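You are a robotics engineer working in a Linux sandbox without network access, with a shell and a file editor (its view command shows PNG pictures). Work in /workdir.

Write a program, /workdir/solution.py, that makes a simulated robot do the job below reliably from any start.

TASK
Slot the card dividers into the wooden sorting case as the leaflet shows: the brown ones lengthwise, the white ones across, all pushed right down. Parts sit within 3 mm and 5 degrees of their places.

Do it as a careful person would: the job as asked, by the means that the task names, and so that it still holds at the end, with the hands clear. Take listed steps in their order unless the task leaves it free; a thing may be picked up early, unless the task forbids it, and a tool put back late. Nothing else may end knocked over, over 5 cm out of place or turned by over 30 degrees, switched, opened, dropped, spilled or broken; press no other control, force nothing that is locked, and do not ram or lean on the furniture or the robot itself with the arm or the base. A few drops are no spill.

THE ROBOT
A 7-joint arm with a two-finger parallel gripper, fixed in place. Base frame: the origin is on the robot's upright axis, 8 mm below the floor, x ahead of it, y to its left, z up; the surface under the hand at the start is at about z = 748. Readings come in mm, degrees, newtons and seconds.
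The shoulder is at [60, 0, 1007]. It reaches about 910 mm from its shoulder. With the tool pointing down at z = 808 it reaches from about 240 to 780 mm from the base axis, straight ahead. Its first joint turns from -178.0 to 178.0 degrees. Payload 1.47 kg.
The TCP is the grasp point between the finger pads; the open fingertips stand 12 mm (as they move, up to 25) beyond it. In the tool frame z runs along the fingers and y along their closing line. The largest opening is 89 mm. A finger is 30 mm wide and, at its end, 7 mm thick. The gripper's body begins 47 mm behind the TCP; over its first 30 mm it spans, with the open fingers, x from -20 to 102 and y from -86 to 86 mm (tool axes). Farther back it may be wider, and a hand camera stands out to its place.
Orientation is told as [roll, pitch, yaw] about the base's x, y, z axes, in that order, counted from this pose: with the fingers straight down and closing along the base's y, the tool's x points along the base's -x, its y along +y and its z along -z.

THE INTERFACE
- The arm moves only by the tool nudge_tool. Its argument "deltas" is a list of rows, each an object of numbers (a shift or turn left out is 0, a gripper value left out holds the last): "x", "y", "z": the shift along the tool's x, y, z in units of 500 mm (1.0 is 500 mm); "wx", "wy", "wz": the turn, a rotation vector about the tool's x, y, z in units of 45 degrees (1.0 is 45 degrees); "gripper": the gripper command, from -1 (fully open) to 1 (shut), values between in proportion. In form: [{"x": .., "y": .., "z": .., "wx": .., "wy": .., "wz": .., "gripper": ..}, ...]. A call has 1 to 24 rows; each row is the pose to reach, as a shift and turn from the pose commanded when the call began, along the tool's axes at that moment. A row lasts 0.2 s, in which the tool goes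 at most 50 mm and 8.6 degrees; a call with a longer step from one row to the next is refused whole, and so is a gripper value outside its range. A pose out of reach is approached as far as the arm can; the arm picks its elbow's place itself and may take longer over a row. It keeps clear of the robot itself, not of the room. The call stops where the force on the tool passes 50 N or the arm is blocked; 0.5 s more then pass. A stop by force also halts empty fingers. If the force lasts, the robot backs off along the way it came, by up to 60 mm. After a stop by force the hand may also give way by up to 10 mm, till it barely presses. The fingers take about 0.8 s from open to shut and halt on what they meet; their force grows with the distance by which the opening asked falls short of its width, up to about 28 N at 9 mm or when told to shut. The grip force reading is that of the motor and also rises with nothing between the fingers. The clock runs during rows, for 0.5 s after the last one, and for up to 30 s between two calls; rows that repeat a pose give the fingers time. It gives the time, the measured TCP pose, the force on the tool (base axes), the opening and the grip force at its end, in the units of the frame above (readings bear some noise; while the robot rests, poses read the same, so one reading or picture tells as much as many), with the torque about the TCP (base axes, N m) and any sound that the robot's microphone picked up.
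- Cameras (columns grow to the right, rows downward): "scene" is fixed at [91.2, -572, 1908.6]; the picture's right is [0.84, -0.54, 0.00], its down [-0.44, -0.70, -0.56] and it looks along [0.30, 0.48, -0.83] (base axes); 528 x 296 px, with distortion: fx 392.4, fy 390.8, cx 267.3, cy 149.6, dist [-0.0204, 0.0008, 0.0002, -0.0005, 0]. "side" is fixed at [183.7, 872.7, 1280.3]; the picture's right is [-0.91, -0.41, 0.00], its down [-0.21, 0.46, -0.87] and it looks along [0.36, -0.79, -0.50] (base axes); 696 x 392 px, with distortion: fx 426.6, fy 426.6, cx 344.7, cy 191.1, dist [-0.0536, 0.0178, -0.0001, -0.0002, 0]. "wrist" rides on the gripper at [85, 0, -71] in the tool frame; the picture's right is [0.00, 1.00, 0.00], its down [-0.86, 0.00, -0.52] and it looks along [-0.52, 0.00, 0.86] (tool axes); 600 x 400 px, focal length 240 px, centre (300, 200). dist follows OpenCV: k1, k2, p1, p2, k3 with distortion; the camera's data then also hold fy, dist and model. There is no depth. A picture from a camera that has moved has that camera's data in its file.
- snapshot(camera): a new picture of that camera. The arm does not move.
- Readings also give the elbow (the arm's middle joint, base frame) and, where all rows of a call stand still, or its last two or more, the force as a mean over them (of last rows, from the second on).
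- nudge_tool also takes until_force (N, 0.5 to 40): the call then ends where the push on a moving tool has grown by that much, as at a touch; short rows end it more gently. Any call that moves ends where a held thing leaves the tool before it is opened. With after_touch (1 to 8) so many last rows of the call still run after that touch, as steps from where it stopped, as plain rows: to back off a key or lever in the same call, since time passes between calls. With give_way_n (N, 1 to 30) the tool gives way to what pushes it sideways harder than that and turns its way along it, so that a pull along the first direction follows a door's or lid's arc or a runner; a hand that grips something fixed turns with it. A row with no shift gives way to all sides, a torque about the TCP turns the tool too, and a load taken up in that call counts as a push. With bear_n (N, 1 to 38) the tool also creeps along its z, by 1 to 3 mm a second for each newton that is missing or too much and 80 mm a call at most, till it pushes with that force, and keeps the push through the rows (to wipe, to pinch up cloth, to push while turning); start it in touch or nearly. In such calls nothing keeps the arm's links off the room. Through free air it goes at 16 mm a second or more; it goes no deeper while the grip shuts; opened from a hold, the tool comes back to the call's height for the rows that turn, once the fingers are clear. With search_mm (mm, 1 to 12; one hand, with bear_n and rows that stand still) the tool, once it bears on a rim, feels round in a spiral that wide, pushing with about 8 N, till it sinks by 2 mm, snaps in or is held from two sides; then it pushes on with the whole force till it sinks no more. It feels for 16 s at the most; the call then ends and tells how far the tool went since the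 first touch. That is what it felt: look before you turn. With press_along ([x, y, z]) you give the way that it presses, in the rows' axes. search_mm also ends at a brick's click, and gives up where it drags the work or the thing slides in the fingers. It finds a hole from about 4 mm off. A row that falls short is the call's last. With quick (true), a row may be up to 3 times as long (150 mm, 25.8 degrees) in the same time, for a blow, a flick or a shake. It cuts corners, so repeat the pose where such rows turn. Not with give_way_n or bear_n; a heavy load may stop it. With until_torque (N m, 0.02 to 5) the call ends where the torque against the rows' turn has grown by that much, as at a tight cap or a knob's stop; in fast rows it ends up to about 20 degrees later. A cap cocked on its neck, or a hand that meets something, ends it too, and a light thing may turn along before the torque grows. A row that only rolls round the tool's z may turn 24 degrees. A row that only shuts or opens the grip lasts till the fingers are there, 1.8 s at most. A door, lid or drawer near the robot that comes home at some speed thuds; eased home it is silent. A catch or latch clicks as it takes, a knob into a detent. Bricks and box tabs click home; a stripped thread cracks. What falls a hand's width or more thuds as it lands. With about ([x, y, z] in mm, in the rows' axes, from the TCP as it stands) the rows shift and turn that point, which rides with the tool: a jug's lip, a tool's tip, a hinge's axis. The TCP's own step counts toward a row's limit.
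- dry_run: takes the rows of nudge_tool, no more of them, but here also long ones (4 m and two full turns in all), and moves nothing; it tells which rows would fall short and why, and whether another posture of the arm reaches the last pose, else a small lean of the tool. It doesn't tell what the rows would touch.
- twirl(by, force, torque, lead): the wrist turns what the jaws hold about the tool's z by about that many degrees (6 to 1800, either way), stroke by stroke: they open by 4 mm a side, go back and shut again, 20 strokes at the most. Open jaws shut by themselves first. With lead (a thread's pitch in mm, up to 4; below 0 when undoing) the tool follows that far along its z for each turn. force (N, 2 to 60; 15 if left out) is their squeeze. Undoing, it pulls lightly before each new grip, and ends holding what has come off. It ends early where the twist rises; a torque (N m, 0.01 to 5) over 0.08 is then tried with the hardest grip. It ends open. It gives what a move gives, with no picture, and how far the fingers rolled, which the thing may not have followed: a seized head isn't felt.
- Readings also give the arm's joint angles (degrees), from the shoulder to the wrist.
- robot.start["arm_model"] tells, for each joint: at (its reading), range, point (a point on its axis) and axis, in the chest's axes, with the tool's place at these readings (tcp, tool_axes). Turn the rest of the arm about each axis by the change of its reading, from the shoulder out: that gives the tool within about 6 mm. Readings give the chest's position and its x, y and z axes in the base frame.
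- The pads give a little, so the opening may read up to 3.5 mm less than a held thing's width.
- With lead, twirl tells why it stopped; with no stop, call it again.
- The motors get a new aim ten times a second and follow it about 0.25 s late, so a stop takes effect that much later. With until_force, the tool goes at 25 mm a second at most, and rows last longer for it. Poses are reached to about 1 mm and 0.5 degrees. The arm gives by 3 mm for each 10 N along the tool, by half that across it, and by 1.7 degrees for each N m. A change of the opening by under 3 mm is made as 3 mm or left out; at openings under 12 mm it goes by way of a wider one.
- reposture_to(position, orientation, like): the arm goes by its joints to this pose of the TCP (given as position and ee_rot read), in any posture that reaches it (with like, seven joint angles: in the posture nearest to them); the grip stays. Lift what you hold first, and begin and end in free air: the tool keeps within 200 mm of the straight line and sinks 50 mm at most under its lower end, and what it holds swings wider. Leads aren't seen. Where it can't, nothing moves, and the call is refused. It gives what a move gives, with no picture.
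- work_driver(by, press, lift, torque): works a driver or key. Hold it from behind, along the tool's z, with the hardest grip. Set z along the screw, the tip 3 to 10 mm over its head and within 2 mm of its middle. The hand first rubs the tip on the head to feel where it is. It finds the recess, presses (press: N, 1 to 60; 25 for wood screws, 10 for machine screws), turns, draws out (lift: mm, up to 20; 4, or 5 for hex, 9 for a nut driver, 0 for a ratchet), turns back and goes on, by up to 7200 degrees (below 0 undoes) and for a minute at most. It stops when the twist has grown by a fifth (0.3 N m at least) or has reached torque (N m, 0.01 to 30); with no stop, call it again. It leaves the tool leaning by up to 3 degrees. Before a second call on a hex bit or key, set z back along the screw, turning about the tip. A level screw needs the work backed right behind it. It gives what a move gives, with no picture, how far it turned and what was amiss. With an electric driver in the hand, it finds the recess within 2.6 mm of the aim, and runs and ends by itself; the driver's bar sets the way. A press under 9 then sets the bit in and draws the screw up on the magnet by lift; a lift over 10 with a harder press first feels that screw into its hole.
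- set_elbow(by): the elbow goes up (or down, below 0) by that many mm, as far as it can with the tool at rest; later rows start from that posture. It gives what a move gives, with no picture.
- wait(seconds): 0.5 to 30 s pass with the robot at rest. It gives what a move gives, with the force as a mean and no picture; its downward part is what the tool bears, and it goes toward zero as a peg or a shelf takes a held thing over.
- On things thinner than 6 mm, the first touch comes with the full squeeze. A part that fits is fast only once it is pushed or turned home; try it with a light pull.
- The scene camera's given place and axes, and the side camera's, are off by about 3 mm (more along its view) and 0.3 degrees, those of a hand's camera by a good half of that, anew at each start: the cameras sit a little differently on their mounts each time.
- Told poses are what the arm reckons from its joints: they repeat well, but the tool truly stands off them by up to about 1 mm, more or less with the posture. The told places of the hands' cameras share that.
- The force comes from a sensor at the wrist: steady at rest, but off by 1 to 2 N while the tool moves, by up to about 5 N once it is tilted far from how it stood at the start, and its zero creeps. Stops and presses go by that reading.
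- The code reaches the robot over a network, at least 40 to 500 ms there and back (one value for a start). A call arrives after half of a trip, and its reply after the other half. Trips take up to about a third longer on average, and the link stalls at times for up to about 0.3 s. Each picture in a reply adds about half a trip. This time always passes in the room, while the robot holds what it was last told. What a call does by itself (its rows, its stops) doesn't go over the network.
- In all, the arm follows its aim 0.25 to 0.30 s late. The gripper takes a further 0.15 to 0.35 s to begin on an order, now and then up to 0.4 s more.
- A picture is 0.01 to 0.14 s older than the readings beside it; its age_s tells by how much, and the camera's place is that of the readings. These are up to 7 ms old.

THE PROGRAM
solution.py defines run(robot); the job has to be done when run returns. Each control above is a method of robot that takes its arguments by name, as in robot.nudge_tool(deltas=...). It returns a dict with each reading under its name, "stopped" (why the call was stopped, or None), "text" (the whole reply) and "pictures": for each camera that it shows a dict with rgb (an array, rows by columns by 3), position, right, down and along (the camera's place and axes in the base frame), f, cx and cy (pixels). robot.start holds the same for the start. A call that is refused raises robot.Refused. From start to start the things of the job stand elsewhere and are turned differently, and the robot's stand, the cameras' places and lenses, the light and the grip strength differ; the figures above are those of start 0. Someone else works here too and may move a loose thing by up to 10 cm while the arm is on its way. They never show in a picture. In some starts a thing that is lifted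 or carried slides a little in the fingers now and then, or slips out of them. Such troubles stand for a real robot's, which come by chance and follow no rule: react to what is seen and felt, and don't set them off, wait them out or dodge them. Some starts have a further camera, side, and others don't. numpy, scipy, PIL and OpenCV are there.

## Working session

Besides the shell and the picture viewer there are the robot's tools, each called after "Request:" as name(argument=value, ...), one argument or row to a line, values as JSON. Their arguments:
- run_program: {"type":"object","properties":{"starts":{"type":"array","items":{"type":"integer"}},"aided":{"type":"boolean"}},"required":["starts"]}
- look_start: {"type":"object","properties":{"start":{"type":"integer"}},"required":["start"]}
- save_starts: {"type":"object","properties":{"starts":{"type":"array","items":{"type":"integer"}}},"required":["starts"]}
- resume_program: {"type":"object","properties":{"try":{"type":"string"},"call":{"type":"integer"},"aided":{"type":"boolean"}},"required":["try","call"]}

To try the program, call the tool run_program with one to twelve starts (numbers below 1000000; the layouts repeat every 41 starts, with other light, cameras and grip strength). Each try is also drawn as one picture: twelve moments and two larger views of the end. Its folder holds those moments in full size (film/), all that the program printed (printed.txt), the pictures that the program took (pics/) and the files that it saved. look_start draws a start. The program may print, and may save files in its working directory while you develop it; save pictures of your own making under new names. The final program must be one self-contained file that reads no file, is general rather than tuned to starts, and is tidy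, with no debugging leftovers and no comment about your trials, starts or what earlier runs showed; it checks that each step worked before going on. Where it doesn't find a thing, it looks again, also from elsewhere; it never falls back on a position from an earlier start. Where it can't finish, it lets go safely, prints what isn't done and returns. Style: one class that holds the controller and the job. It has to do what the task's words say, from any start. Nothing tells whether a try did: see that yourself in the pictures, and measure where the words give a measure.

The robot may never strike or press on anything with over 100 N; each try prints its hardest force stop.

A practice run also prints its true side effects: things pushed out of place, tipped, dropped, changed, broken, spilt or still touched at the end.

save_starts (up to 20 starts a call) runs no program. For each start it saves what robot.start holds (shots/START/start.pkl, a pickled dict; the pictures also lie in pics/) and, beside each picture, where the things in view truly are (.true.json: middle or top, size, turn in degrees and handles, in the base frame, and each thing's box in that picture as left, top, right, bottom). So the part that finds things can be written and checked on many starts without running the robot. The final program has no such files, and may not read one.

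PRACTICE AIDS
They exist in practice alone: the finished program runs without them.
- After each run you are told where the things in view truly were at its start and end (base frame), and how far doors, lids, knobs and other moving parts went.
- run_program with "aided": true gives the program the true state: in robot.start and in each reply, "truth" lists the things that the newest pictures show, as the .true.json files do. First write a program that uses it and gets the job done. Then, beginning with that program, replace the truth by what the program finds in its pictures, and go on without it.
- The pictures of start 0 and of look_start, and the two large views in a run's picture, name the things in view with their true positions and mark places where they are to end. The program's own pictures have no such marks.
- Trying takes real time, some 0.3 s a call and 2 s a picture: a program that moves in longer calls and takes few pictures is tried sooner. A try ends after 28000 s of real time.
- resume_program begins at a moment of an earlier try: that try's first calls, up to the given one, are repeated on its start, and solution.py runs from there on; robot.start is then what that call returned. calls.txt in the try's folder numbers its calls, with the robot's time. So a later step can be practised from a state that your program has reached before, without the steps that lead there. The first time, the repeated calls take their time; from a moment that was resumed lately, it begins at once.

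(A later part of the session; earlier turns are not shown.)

```bash
cd /workdir && ls && cat build.sh && cat p1_geom.py
```

```text
aided.py
base.py
base2.py
build.sh
cal.pkl
dev.py
m1.png
m2.png
mont.py
p1_geom.py
p2_job.py
p3_dev.py
pics
rep.py
runs
shots
solution.py
start0
summ.py
summ.txt
summ2.py
t1.py
t2.py
t3.py
t4.py
t5.py
t6.py
t7.py
t8.py
x1.py
#!/bin/bash
cd /workdir; if [ "$1" = final ]; then cat p1_geom.py p2_job.py > solution.py; else cat p1_geom.py p2_job.py p3_dev.py $1 > solution.py; fi; python3 -c "import solution"
"""Slots the card dividers into the sorting case: four brown ones lengthwise, then six white ones across.

Things are found by fitting the edges of their known shapes to the pictures. Lengths are in mm, and a
pose is a 4 x 4 matrix in the base frame.
"""
from itertools import permutations, product
from types import SimpleNamespace

import cv2
import numpy as np
from scipy import fft, ndimage
from scipy.spatial.transform import Rotation

X, Y, Z = np.eye(3)

# The parts. A card's frame sits at its middle, with x along it, y through it and z up.
CARD_HEIGHT, CARD_THICKNESS = 62.0, 3.0
CASE_INSIDE, CASE_WALL, CASE_FLOOR, CASE_RIM = (140.0, 100.0), 6.3, 6.0, 50.0
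PLATE_TOP, BLOCK_TOP = 8.0, 28.0
LEAFLET_CORNERS = np.array([(0, -210, 0), (0, 210, 0), (135, 210, 265), (135, -210, 265)], float)
BROWN_PLACES = (60.0, 20.0, -20.0, -60.0)
WHITE_PLACES = (-100.0, -60.0, -20.0, 20.0, 60.0, 100.0)


# ---------------------------------------------------------------- poses

def unit(v):
    return v / np.maximum(np.linalg.norm(v, axis=-1, keepdims=True), 1e-9)


def pose_of(position=(0, 0, 0), roll=0.0, pitch=0.0, yaw=0.0):
    pose = np.eye(4)
    pose[:3, :3] = Rotation.from_euler("xyz", [roll, pitch, yaw], degrees=True).as_matrix()
    pose[:3, 3] = position
    return pose


def shifted(pose, by):
    moved = pose.copy()
    moved[:3, 3] += by
    return moved


def twisted(pose, twist):
    """The pose after a shift and a turn (radians) along its own axes."""
    step = np.eye(4)
    step[:3, :3] = Rotation.from_rotvec(twist[3:]).as_matrix()
    step[:3, 3] = twist[:3]
    return pose @ step


def twist_between(first, second):
    step = np.linalg.inv(first) @ second
    return np.r_[step[:3, 3], Rotation.from_matrix(step[:3, :3]).as_rotvec()]


def to_base(pose, points):
    return np.asarray(points, float) @ pose[:3, :3].T + pose[:3, 3]


def to_local(pose, points):
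    return (np.asarray(points, float) - pose[:3, 3]) @ pose[:3, :3]


def heading(v):
    return np.degrees(np.arctan2(v[1], v[0]))


def nearest(angle, to, period=360.0):
    return to + (angle - to + period / 2) % period - period / 2


def spread(x, y, z, roll, pitch, yaw):
    """How far a pose may be off along and about its own axes, given in mm and degrees."""
    return np.r_[x, y, z, np.radians([roll, pitch, yaw])]


# ---------------------------------------------------------------- shapes

def prism_edges(outline, y0, y1):
    """Edges (their ends and their two faces' normals) of a counter-clockwise (x, z) outline drawn out along y."""
    corners = [np.array([x, 0.0, z]) for x, z in outline]
    normals = [unit(np.cross(Y, b - a)) for a, b in zip(corners, corners[1:] + corners[:1])]
    edges = []
    for i, a in enumerate(corners):
        b = corners[(i + 1) % len(corners)]
        edges.append((a + y0 * Y, b + y0 * Y, normals[i], -Y))
        edges.append((a + y1 * Y, b + y1 * Y, normals[i], Y))
        edges.append((a + y0 * Y, a + y1 * Y, normals[i - 1], normals[i]))
    return edges


def box_edges(low, high):
    return prism_edges([(low[0], low[2]), (high[0], low[2]), (high[0], high[2]), (low[0], high[2])], low[1], high[1])


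def make_shape(boxes, edges, piece=14.0):
    """Boxes stand for the solid; the edges are cut into short pieces to be sought in pictures."""
    pieces = []
    for a, b, first, second in edges:
        count = int(np.ceil(np.linalg.norm(b - a) / piece))
        pieces += [(a + (b - a) * (k + 0.5) / count, (b - a) / count / 2, first, second) for k in range(count)]
    middle, half, first, second = (np.array(column, float) for column in zip(*pieces))
    return SimpleNamespace(boxes=np.sort(np.array(boxes, float), axis=1), middle=middle, half=half,
                           first=first, second=second)


def joined(parts):
    """One shape out of (shape, pose) parts that stand square to each other."""
    def points(field):
        return np.concatenate([to_base(pose, getattr(shape, field)) for shape, pose in parts])

    def vectors(field):
        return np.concatenate([getattr(shape, field) @ pose[:3, :3].T for shape, pose in parts])

    return SimpleNamespace(boxes=np.sort(points("boxes"), axis=1), middle=points("middle"), half=vectors("half"),
                           first=vectors("first"), second=vectors("second"))


def body_at(shape, pose, **more):
    return SimpleNamespace(shape=shape, pose=pose, **more)


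def card_shape(length, slots, slot_width, slots_up, piece):
    end, top, side, s = length / 2, CARD_HEIGHT / 2, CARD_THICKNESS / 2, slot_width / 2
    outline = [(-end, 3 - top), (2 - end, -top), (end - 2, -top), (end, 3 - top), (end, top - 4), (end - 3, top)]
    for x in sorted(slots, reverse=True):
        outline += [(x + s + 3, top), (x + s, top - 4), (x + s, -0.5), (x - s, -0.5), (x - s, top - 4),
                    (x - s - 3, top)]
    outline += [(3 - end, top), (-end, top - 4)]
    up = 1 if slots_up else -1
    outline = [(x, up * z) for x, z in outline][::up]
    cuts = [-end - s, *sorted(slots), end + s]
    boxes = [((-end, -side, -up * top), (end, side, -up * 0.5))]
    boxes += [((a + s, -side, 0), (b - s, side, up * top)) for a, b in zip(cuts, cuts[1:])]
    return make_shape(boxes, prism_edges(outline, -side, side), piece)


def rack_shape(half, block_x, places):
    boxes = [((-half[0], -half[1], 0), (half[0], half[1], PLATE_TOP))]
    for x, y, (a, b) in product((-block_x, block_x), places, ((-8.1, -2.2), (2.2, 8.1))):
        boxes.append(((x - 12, y + a, PLATE_TOP), (x + 12, y + b, BLOCK_TOP)))
    return make_shape(boxes, [edge for box in boxes for edge in box_edges(*box)])


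def case_shape():
    ix, iy = CASE_INSIDE
    hx, hy = ix + CASE_WALL, iy + CASE_WALL
    boxes = [((-hx, -hy, 0), (hx, hy, CASE_FLOOR))]
    edges = box_edges((-hx, -hy, 0), (hx, hy, CASE_RIM))
    for s in (-1, 1):
        boxes += [((s * ix, -hy, 0), (s * hx, hy, CASE_RIM)), ((-hx, s * iy, 0), (hx, s * hy, CASE_RIM))]
        for z in (CASE_RIM, CASE_FLOOR):
            edges.append((np.array([s * ix, -iy, z]), np.array([s * ix, iy, z]), Z, -s * X))
            edges.append((np.array([-ix, s * iy, z]), np.array([ix, s * iy, z]), Z, -s * Y))
    rib = make_shape([((2.2, -4, CASE_FLOOR), (7.2, 4, 42.5)), ((5.2, -4, CASE_FLOOR), (7.2, 4, 48))],
                     prism_edges([(2.2, CASE_FLOOR), (7.2, CASE_FLOOR), (7.2, 48), (5.2, 48), (2.2, 42.5)], -4, 4))
    guides = [(rib, pose_of((s * (ix - 4), y, 0), yaw=yaw)) for s, y, yaw in product((-1, 1), BROWN_PLACES, (90, -90))]
    return joined([(make_shape(boxes, edges), np.eye(4))] + guides)


def leaflet_shape():
    """A board that leans back along x from its foot, with all the room under it counted as solid."""
    lean, half, top = LEAFLET_CORNERS[2]
    boxes = [((lean * k / 24 - 1, -half, 0), (lean + 60, half, top * (k - 1) / 24)) for k in range(2, 25)]
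    return make_shape(boxes, [(a, b, -X, Z) for a, b in zip(LEAFLET_CORNERS, np.roll(LEAFLET_CORNERS, 1, 0))])


def rectangle(hx, hy):
    return [((-hx, s * hy), (hx, s * hy)) for s in (-1, 1)] + [((s * hx, -hy), (s * hx, hy)) for s in (-1, 1)]


def card_kind(name, length, slots, slot_width, plate, block_x, pitch, seats):
    """A sort of card, with its rack, its berths in that rack and its seats in the case in the leaflet's order."""
    places = (np.arange(len(seats)) - (len(seats) - 1) / 2) * pitch
    shape, fine_shape = (card_shape(length, slots, slot_width, name == "brown", piece) for piece in (14.0, 2.0))
    return SimpleNamespace(
        name=name, length=length, seats=seats, shape=shape, fine_shape=fine_shape,
        rack_shape=rack_shape(plate, block_x, places), rack_lines={PLATE_TOP / 2: rectangle(*plate)}, pitch=pitch,
        berths=[pose_of((0, y, PLATE_TOP + CARD_HEIGHT / 2)) for y in places])


SEAT_HEIGHT = CASE_FLOOR + CARD_HEIGHT / 2
BROWN = card_kind("brown", 278.0, WHITE_PLACES, 3.8, (149.7, 84.7), 80.0, 40.0,
                  [pose_of((0, y, SEAT_HEIGHT)) for y in BROWN_PLACES])
WHITE = card_kind("white", 197.0, BROWN_PLACES, 4.4, (109.7, 119.7), 40.0, 38.0,
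                  [pose_of((x, 0, SEAT_HEIGHT), yaw=90) for x in WHITE_PLACES])
CASE_SHAPE = case_shape()
CASE_LINES = {CASE_RIM: rectangle(CASE_INSIDE[0] + 5, CASE_INSIDE[1] + 5)}


def make_holder(name, bare, bare_lines, pitch, cards):
    """The case or a rack, as one body with the (kind, place) cards that stand in it."""
    return stocked(body_at(bare, None, name=name, bare=bare, bare_lines=bare_lines, pitch=pitch), cards)


def stocked(holder, cards):
    holder.cards = cards
    holder.shape = joined([(holder.bare, np.eye(4))] + [(kind.shape, place) for kind, place in cards])
    holder.lines = dict(holder.bare_lines)
    for kind, place in cards:
        ends = to_base(place, np.outer((-0.5, 0.5), kind.length * X))
        holder.lines.setdefault(place[2, 3] + CARD_HEIGHT / 2, []).append(ends[:, :2])
    return holder


def card_points(kind):
    """Points all over a card's middle plane, slots left out."""
    xs, zs = np.linspace(-0.5, 0.5, 111) * (kind.length - 3), np.linspace(-0.5, 0.5, 21) * (CARD_HEIGHT - 3)
    points = np.array([(x, 0, z) for x in xs for z in zs])[:, None]
    return points[((points >= kind.shape.boxes[:, 0]) & (points <= kind.shape.boxes[:, 1])).all(2).any(1), 0]


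def clearance(points, bodies, limit=8.0):
    """How near the points come to the bodies, up to a limit; below 0 where they lie inside."""
    room = limit
    for body in bodies:
        local, (low, high) = to_local(body.pose, points), body.shape.boxes.transpose(1, 0, 2)
        local = local[((local > low.min(0) - room) & (local < high.max(0) + room)).all(1)]
        if len(local):
            near = ((low < local.max(0) + room) & (high > local.min(0) - room)).all(1)
            room = np.maximum(low[near] - local[:, None], local[:, None] - high[near]).max(2).min(initial=room)
    return room


# ---------------------------------------------------------------- the hand
# Its frame sits at the TCP, with y along the closing line, z up the fingers and the camera towards -x.

def fingertip(gap):
    """How far the fingertips stand beyond the TCP at this opening; the fingers swing on 55 mm links."""
    return np.sqrt(55.0 ** 2 - (gap / 2 - 9.0) ** 2) - 30.3


def finger_pieces(gap):
    """The fingers as convex pieces: an outline in the hand's (y, z) and the span along its x."""
    pad, tip = gap / 2, -fingertip(gap)
    knee_y = np.interp(gap, (0, 14, 30, 62, 89), (53, 60, 67, 80, 88))
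    knee_z = np.interp(gap, (0, 14, 30, 62, 89), (42, 43, 47, 59, 72))
    pieces = [([(pad, tip), (pad + 7, tip), (pad + 7, tip + 10), (pad, tip + 10)], 16),
              ([(pad, tip + 10), (pad + 14, tip + 10), (pad + 14, tip + 42), (pad, tip + 42)], 16),
              ([(pad + 2, tip + 42), (pad + 15, tip + 42), (pad + 30, tip + 58), (pad + 6, 52)], 16),
              ([(pad + 15, tip + 52), (knee_y, knee_z), (knee_y - 6, knee_z + 14), (pad + 15, tip + 66)], 10)]
    return [([(s * y, z) for y, z in outline], (-width, width)) for s in (-1, 1) for outline, width in pieces]


PALM_PIECES = [([(-53, 49), (53, 49), (53, 100), (-53, 100)], (-30, 30)),
               ([(-50, 100), (50, 100), (45, 260), (-45, 260)], (-42, 42)),
               ([(-16, 68), (16, 68), (16, 105), (-16, 105)], (-113, -72))]


# ---------------------------------------------------------------- pictures

def make_view(picture):
    pose = np.eye(4)
    pose[:3, :3] = Rotation.from_matrix(np.array([picture[k] for k in ("right", "down", "along")]).T).as_matrix()
    pose[:3, 3] = picture["position"]
    rgb = np.asarray(picture["rgb"], np.float32)
    free = np.zeros(rgb.shape[:2], np.uint8)
    free[3:-3, 3:-3] = 1
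    return SimpleNamespace(rgb=rgb, free=free, told=pose, pose=pose, dist=picture.get("dist"),
                           focal=np.array([picture["f"], picture.get("fy", picture["f"])], float),
                           centre=np.array([picture["cx"], picture["cy"]], float) - 0.5)


def project(view, points):
    local = to_local(view.pose, points)
    flat = np.clip(local[..., :2] / np.maximum(local[..., 2:], 1e-3), -20, 20)
    if view.dist is not None:
        r2 = np.minimum((flat ** 2).sum(-1, keepdims=True), 2.0)
        flat = flat * (1 + view.dist[0] * r2 + view.dist[1] * r2 ** 2)
    return flat * view.focal + view.centre


def sample(image, pixels, how=cv2.INTER_LINEAR):
    grid = np.asarray(pixels, np.float32).reshape(len(pixels), -1, 2)
    return cv2.remap(image, grid, None, how).reshape(pixels.shape[:-1] + image.shape[2:])


def blank_out(view, points):
    """Leaves the outline round these points out of the view."""
    ahead = points[to_local(view.pose, points)[:, 2] > 8]
    if len(ahead) > 2:
        hull = cv2.convexHull(np.rint(project(view, ahead)).astype(np.int32))
        cv2.fillConvexPoly(view.free, hull, 0)
        cv2.polylines(view.free, [hull], True, 0, 9)


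def in_picture(view, points):
    return sample(view.free, project(view, points), cv2.INTER_NEAREST) > 0


def hidden(eye, points, body):
    """Which of the points the body hides from the eye."""
    start = to_local(body.pose, eye)
    rays = (to_local(body.pose, points) - start + 1e-6).astype(np.float32)
    low, high = (body.shape.boxes + [[0.2], [-0.2]] - start).astype(np.float32).transpose(1, 2, 0)
    enter, leave = 0, 1 - 1 / np.linalg.norm(rays, axis=1, keepdims=True)
    for k in range(3):
        a, b = low[k] / rays[:, k:k + 1], high[k] / rays[:, k:k + 1]
        enter, leave = np.maximum(enter, np.minimum(a, b)), np.minimum(leave, np.maximum(a, b))
    return (enter < leave).any(1)


def visible_edges(view, body, scene):
    """Middles and half lengths of the body's edge pieces that the view shows."""
    shape, eye = body.shape, view.pose[:3, 3]
    sight = to_local(body.pose, eye) - shape.middle
    facing = ((sight * shape.first).sum(1) > 0) | ((sight * shape.second).sum(1) > 0)
    points = to_base(body.pose, shape.middle)
    keep = np.flatnonzero(facing & in_picture(view, points))
    for other in [body] + [other for other in scene if other is not body]:
        keep = keep[~hidden(eye, points[keep], other)]
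    return points[keep], shape.half[keep] @ body.pose[:3, :3].T


def probe_edges(view, body, scene, reach):
    """Looks across each visible edge piece, reach pixels either way, for steps in colour."""
    points, half = visible_edges(view, body, scene)
    if len(points) < 4:
        return None
    middle = project(view, points)
    along = (project(view, points + half) - project(view, points - half)) / 2
    across = unit(along)[:, ::-1] * (1, -1)
    offsets = np.arange(-reach - 1, reach + 1.1, 0.5)
    grid = (middle[:, None, None] + np.linspace(-0.7, 0.7, 6)[:, None, None] * along[:, None, None]
            + offsets[:, None] * across[:, None, None])
    grid = np.clip(grid, 1, np.array(view.free.shape[::-1]) - 2)
    profile = ndimage.gaussian_filter1d(sample(view.rgb, grid, cv2.INTER_CUBIC).mean(1), 0.8, axis=1)
    linear = np.abs(profile) ** 2.2
    step = np.linalg.norm(linear[:, 2:] - linear[:, :-2], axis=2)
    before, here, after = step[:, :-2], step[:, 1:-1], step[:, 2:]
    light = ndimage.uniform_filter1d(profile.mean(2), 9, axis=1)[:, 2:-2]
    contrast = ((profile[:, 3:-1] - profile[:, 1:-3]) ** 2).sum(2)
    strength = np.where((here > before) & (here >= after), contrast / (contrast + (3 + 0.06 * light) ** 2), 0)
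    place = offsets[2:-2] + 0.25 * np.clip((after - before) / np.maximum(2 * here - before - after, 1e-6), -1, 1)
    gain = np.stack([((project(view, points + 0.1 * axis) - middle) * across).sum(1) / 0.1 for axis in (X, Y, Z)], 1)
    weight = np.clip(np.linalg.norm(along, axis=1) / 4, 0, 1)
    return SimpleNamespace(points=points, half=half, gain=gain, weight=weight, strength=strength, place=place)


def leverage(probe, pose):
    """Pixels that each piece moves across its edge for a twist of the body along the pose's axes."""
    gain = probe.gain @ pose[:3, :3]
    return np.hstack([gain, np.cross(to_local(pose, probe.points), gain)])


def best_steps(probe, width):
    """For each piece the offset of the colour step that suits it best, and how well it suits."""
    merit = probe.strength * np.exp(-0.5 * (probe.place / width) ** 2)
    pick = (np.arange(len(merit)), merit.argmax(1))
    return probe.place[pick], merit[pick]


def support(views, body, scene):
    """The share of the body's visible edges that the pictures bear out; lengthwise and other edges count alike."""
    found, total = np.zeros(2), np.zeros(2)
    for view in views:
        probe = probe_edges(view, body, scene, 3)
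        if probe:
            lengthwise = np.abs(unit(probe.half) @ body.pose[:3, 0]) > 0.9
            found += np.bincount(lengthwise, probe.weight * best_steps(probe, 0.9)[1], 2)
            total += np.bincount(lengthwise, probe.weight, 2)
    overall = found.sum() / (total.sum() + 2)
    return np.sqrt(np.prod((found + 3 * overall) / (total + 3)))


def snap_to_edges(views, body, scene, span, count=9):
    """Moves the body to the best pose on a grid that reaches span either way."""
    axes = [np.linspace(-s, s, count) if s else [0.0] for s in span]
    twists = np.array(list(product(*axes)))
    score = np.zeros(len(twists))
    for view in views:
        probe = probe_edges(view, body, scene, 22)
        if probe is None:
            continue
        lever = leverage(probe, body.pose)
        width = np.clip(0.8 * np.linalg.norm(lever * span, axis=1) / (count - 1), 0.7, 3)
        offsets = np.arange(-22, 22.1, 0.5)
        strongest = np.argsort(-probe.strength, axis=1)[:, :12]
        place, strength = (np.take_along_axis(a, strongest, 1)[..., None] for a in (probe.place, probe.strength))
        table = (strength * np.exp(-0.5 * ((offsets - place) / width[:, None, None]) ** 2)).max(1)
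        table[:, [0, -1]] = table.mean(1, keepdims=True)
        column = np.clip(np.rint(2 * lever @ twists.T + 44), 0, 88).astype(int)
        score += probe.weight @ np.take_along_axis(table, column, 1)
    nearness = 1 - 0.03 * ((twists / np.where(span > 0, span, 1)) ** 2).sum(1)
    body.pose = twisted(body.pose, twists[((score + 1e-6) * nearness).argmax()])


def refine(views, body, scene, doubt, prior=None, widths=(1.6, 1.1, 0.8, 0.7)):
    """Fits the body's pose to the edges nearby, held to the prior pose by doubt. Gives the support."""
    prior = body.pose if prior is None else prior
    for width in widths:
        normal = np.diag(doubt ** -2.0)
        pull = normal @ twist_between(body.pose, prior)
        for view in views:
            probe = probe_edges(view, body, scene, 4)
            if probe:
                offset, merit = best_steps(probe, width)
                lever = leverage(probe, body.pose)
                weighted = lever.T * probe.weight * merit / 0.5 ** 2
                normal, pull = normal + weighted @ lever, pull + weighted @ offset
        body.pose = twisted(body.pose, np.linalg.solve(normal, pull))
    return support(views, body, scene)


def fit_mount(views, bodies):
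    """Fits the hand camera's seat on its mount together with the poses of level bodies seen from several sides."""
    mount, slack = np.eye(4), []
    for view in views:
        alone = body_at(bodies[0].shape, bodies[0].pose)
        snap_to_edges([view], alone, [], spread(8, 8, 10, 0, 0, 0), 13)
        if refine([view], alone, [], spread(5, 5, 5, 0.3, 0.3, 1)) > 0.6:
            view.pose = bodies[0].pose @ np.linalg.inv(alone.pose) @ view.pose
        slack.append(np.linalg.inv(view.told) @ view.pose)
    doubt = np.concatenate([spread(1.5, 1.5, 2, 0.2, 0.2, 0.2)] + [spread(0.25, 0.25, 0.25, 0.05, 0.05, 0.05)] * len(views)
                           + [spread(50, 50, 50, 0.001, 0.001, 10)] * len(bodies))
    for width in (1.2, 1.5, 1.2, 1, 0.8, 0.7):
        normal = np.diag(doubt ** -2.0)
        pull = normal @ np.concatenate([twist_between(pose, np.eye(4)) for pose in [mount] + slack]
                                       + [np.zeros(6)] * len(bodies))
        for (v, view), (b, body) in product(enumerate(views, 1), enumerate(bodies, 1 + len(views))):
            probe = probe_edges(view, body, bodies, 4)
            if probe:
                offset, merit = best_steps(probe, width)
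                lever = np.zeros((len(offset), len(normal)))
                lever[:, :6] = lever[:, 6 * v:6 * v + 6] = -leverage(probe, view.pose)
                lever[:, 6 * b:6 * b + 6] = leverage(probe, body.pose)
                weighted = lever.T * probe.weight * merit / 0.7 ** 2
                normal, pull = normal + weighted @ lever, pull + weighted @ offset
        steps = iter(np.linalg.solve(normal, pull).reshape(-1, 6))
        mount = twisted(mount, next(steps))
        slack = [twisted(pose, next(steps)) for pose in slack]
        for body in bodies:
            body.pose = twisted(body.pose, next(steps))
        for view, pose in zip(views, slack):
            view.pose = view.told @ mount @ pose
    for view in views:
        view.pose = view.told @ mount
    return mount


def line_field(view, corner, z, cells, cell):
    """Edge directions (as doubled angles) that the view shows on a square of the level plane at z."""
    ticks = (np.arange(2 * cells) - 0.5) * cell / 2
    plane = np.stack([*np.meshgrid(corner[0] + ticks, corner[1] + ticks), np.full((2 * cells,) * 2, z)], -1)
    pixels = project(view, plane)
    image = cv2.GaussianBlur(np.log(sample(view.rgb, pixels) + 15), (0, 0), 0.7)
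    slope = cv2.Scharr(image, cv2.CV_32F, 1, 0) / 32 + 1j * cv2.Scharr(image, cv2.CV_32F, 0, 1) / 32
    field = (slope ** 2).sum(2) / ((np.abs(slope) ** 2).sum(2) + 0.07 ** 2)
    field *= cv2.erode(sample(view.free, pixels, cv2.INTER_NEAREST), np.ones((3, 3), np.uint8))
    return ndimage.gaussian_filter(field.reshape(cells, 2, cells, 2).mean((1, 3)), 0.6)


def outline_matches(view, lines, table, around, reach, count):
    """Poses on the table, within reach of a place, at which level lines {height: lines} best suit the view."""
    cell = 4.0
    cells = fft.next_fast_len(int(2 * (reach + 190) / cell))
    corner = np.asarray(around[:2]) - cells * cell / 2
    spectra = {z: fft.fft2(line_field(view, corner, table + z, cells, cell)) for z in lines}
    best, best_yaw = np.zeros((cells, cells)), np.zeros((cells, cells))
    for yaw in range(0, 180, 3):
        total = 0
        for z, segments in lines.items():
            stamp = np.zeros((cells, cells), np.complex64)
            for a, b in segments:
                a, b = (complex(*end) * np.exp(1j * np.radians(yaw)) / cell for end in (a, b))
                spots = np.linspace(a, b, int(abs(b - a)))
                where = np.rint([spots.imag, spots.real]).astype(int)
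                np.add.at(stamp, tuple(where), -((b - a) / abs(b - a)) ** 2)
            total = total + spectra[z] * np.conj(fft.fft2(stamp))
        score = fft.ifft2(total).real
        best_yaw[score > best] = yaw
        best = np.maximum(best, score)
    rows, columns = np.nonzero((best == ndimage.maximum_filter(best, 7)) & (best > 0.4 * best.max()))
    found = [pose_of((*(corner + cell * np.array([c, r])), table), yaw=best_yaw[r, c])
             for r, c in sorted(zip(rows, columns), key=lambda spot: -best[spot])]
    return [pose for pose in found if np.linalg.norm(pose[:2, 3] - around[:2]) < reach][:count]


def doubled(lines):
    """The directions of picture lines as doubled angles, which are the same from either end."""
    x, y = np.moveaxis(unit(lines[..., 1, :] - lines[..., 0, :]), -1, 0)
    return np.stack([x * x - y * y, 2 * x * y], -1)


def line_map(view, lines, thickness):
    """A picture of the lines' directions."""
    image = np.zeros(view.free.shape + (2,), np.float32)
    for (a, b), direction in zip(np.rint(lines).astype(int).tolist(), doubled(lines).tolist()):
        cv2.line(image, a, b, direction, thickness)
    return cv2.GaussianBlur(image, (0, 0), 1.2)


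def agreement(image, lines, count=1):
    """How well each picture line runs along those of a line map, from 0 to 1."""
    shares = ((np.arange(count) + 0.5) / count)[:, None]
    pixels = lines[..., :1, :] * (1 - shares) + lines[..., 1:, :] * shares
    found, direction = sample(image, pixels, cv2.INTER_NEAREST), doubled(lines)[..., None, :]
    return np.maximum(8 * (found * direction).sum(-1) - 7 * np.linalg.norm(found, axis=-1), 0).mean(-1)


def unexplained_lines(view, scene):
    """The view's straight edges that no body of the scene accounts for, the longest last."""
    logs = np.log(view.rgb + 12)
    channels = (75 * (logs.mean(2) - 2.4), 128 + 90 * cv2.GaussianBlur(logs[..., 0] - logs[..., 2], (0, 0), 0.8))
    detector = cv2.createLineSegmentDetector()
    found = [detector.detect(np.clip(channel, 0, 255).astype(np.uint8))[0] for channel in channels]
    lines = np.concatenate([np.zeros((1, 2, 2))] + [part.reshape(-1, 2, 2) for part in found if part is not None])
    keep = sample(view.free, lines.mean(1), cv2.INTER_NEAREST) > 0
    for body in scene:
        points, half = visible_edges(view, body, scene)
        known = project(view, np.stack([points - half, points + half], 1))
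        known = known[np.linalg.norm(known[:, 1] - known[:, 0], axis=1).argsort()]
        keep &= agreement(line_map(view, known, 5), lines, 8) < 0.55
    return lines[keep][np.linalg.norm(lines[keep, 1] - lines[keep, 0], axis=1).argsort()]


def find_leaflet(view, behind, outward):
    """The leaflet, which stands somewhere behind a place on the table and faces it; None where it doesn't show."""
    image = line_map(view, unexplained_lines(view, []), 5)
    outline = np.stack([LEAFLET_CORNERS, np.roll(LEAFLET_CORNERS, 1, 0)], 1)
    shifts = np.array(list(product(range(120, 460, 8), range(-280, 280, 8), [0])))
    trials = []
    for yaw in outward + np.arange(-45, 45, 2):
        frame = pose_of(behind, yaw=yaw)
        scores = np.sqrt(agreement(image, project(view, to_base(frame, outline + shifts[:, None, None])), 8)).sum(1)
        trials.append((scores.max(), frame @ pose_of(shifts[scores.argmax()])))
    leaflet = body_at(leaflet_shape(), max(trials, key=lambda trial: trial[0])[1])
    return leaflet if refine([view], leaflet, [], spread(9, 9, 5, 0.5, 0.5, 3), widths=(3, 2, 1)) > 0.55 else None


def lines_in_space(views, lines):
    """Every stretch in space that a long line of one view and a long line of another could both show."""
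    def rays(view, ends):
        ends = ends[np.linalg.norm(ends[:, 1] - ends[:, 0], axis=1) > 22]
        return np.insert((ends - view.centre) / view.focal, 2, 1, axis=-1) @ view.pose[:3, :3].T

    found = []
    for (view, ends), (other, other_ends) in permutations(zip(views, lines), 2):
        sights, eye = rays(view, ends), view.pose[:3, 3]
        planes, own_planes = (unit(np.cross(r[:, 0], r[:, 1])) for r in (rays(other, other_ends), sights))
        depth = (planes @ (other.pose[:3, 3] - eye) / (sights @ planes.T + 1e-9)).transpose(0, 2, 1)
        sound = (depth > 0).all(2) & (np.abs(own_planes @ planes.T) < 0.985)
        found.append((eye + depth[..., None] * sights[:, None])[sound])
    return np.concatenate(found)


def card_guesses(views, kind, scene, table, around, count=16):
    """Poses, in any attitude near a place, at which a card would account for unexplained edges."""
    lines = [unexplained_lines(view, scene) for view in views]
    maps = [line_map(view, found, 3) for view, found in zip(views, lines)]

    def merit(ends, samples=1):
        shares = sum(agreement(image, project(view, ends), samples) for view, image in zip(views, maps))
        return shares, np.linalg.norm(ends[..., 1, :] - ends[..., 0, :], axis=-1)

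    edges = lines_in_space(views, lines)
    edges = edges[(np.abs(edges[..., 2] - table - 70) < 75).all(1)
                  & (np.linalg.norm((edges - around)[..., :2], axis=2) < 380).all(1)
                  & (np.linalg.norm(edges[:, 1] - edges[:, 0], axis=1) < kind.length + 10)]
    if not len(edges):
        return []
    shares, lengths = merit(edges, 12)
    edges = edges[np.argsort((1.3 - shares) * lengths)]
    face = kind.shape.second[:, 1] > 0.5
    outline = (kind.shape.middle[face, None] * (1, 0, 1) + np.array([[-1], [1]]) * kind.shape.half[face, None])
    guesses = []
    while len(edges) and len(guesses) < count:
        a, b = edges[0]
        along, play = unit(b - a), (kind.length - np.linalg.norm(b - a)) / 2 + 6
        frame = pose_of((a + b) / 2, pitch=-np.degrees(np.arcsin(along[2])), yaw=heading(along))
        poses = [frame @ pose_of(roll=roll) @ pose_of((x, 0, side * CARD_HEIGHT / 2))
                 for roll in range(0, 360, 4) for side in (-1, 1) for x in np.linspace(-play, play, 3)]
        for moves in (np.arange(-2 * play, 2 * play, 2), [0]):
            scores = np.prod(merit(np.array([to_base(pose, outline) for pose in poses])), axis=0).sum(1)
            best = [poses[k] for k in np.argsort(-scores)[:6]]
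            poses = [shifted(pose, x * along) for pose in best for x in moves]
        guesses.append((scores.max(), best[0]))
        edges = edges[np.linalg.norm(to_local(frame, edges)[..., 1:], axis=2).max(1) > 5]
    return [pose for _, pose in sorted(guesses, key=lambda guess: -guess[0])[:5]]
```

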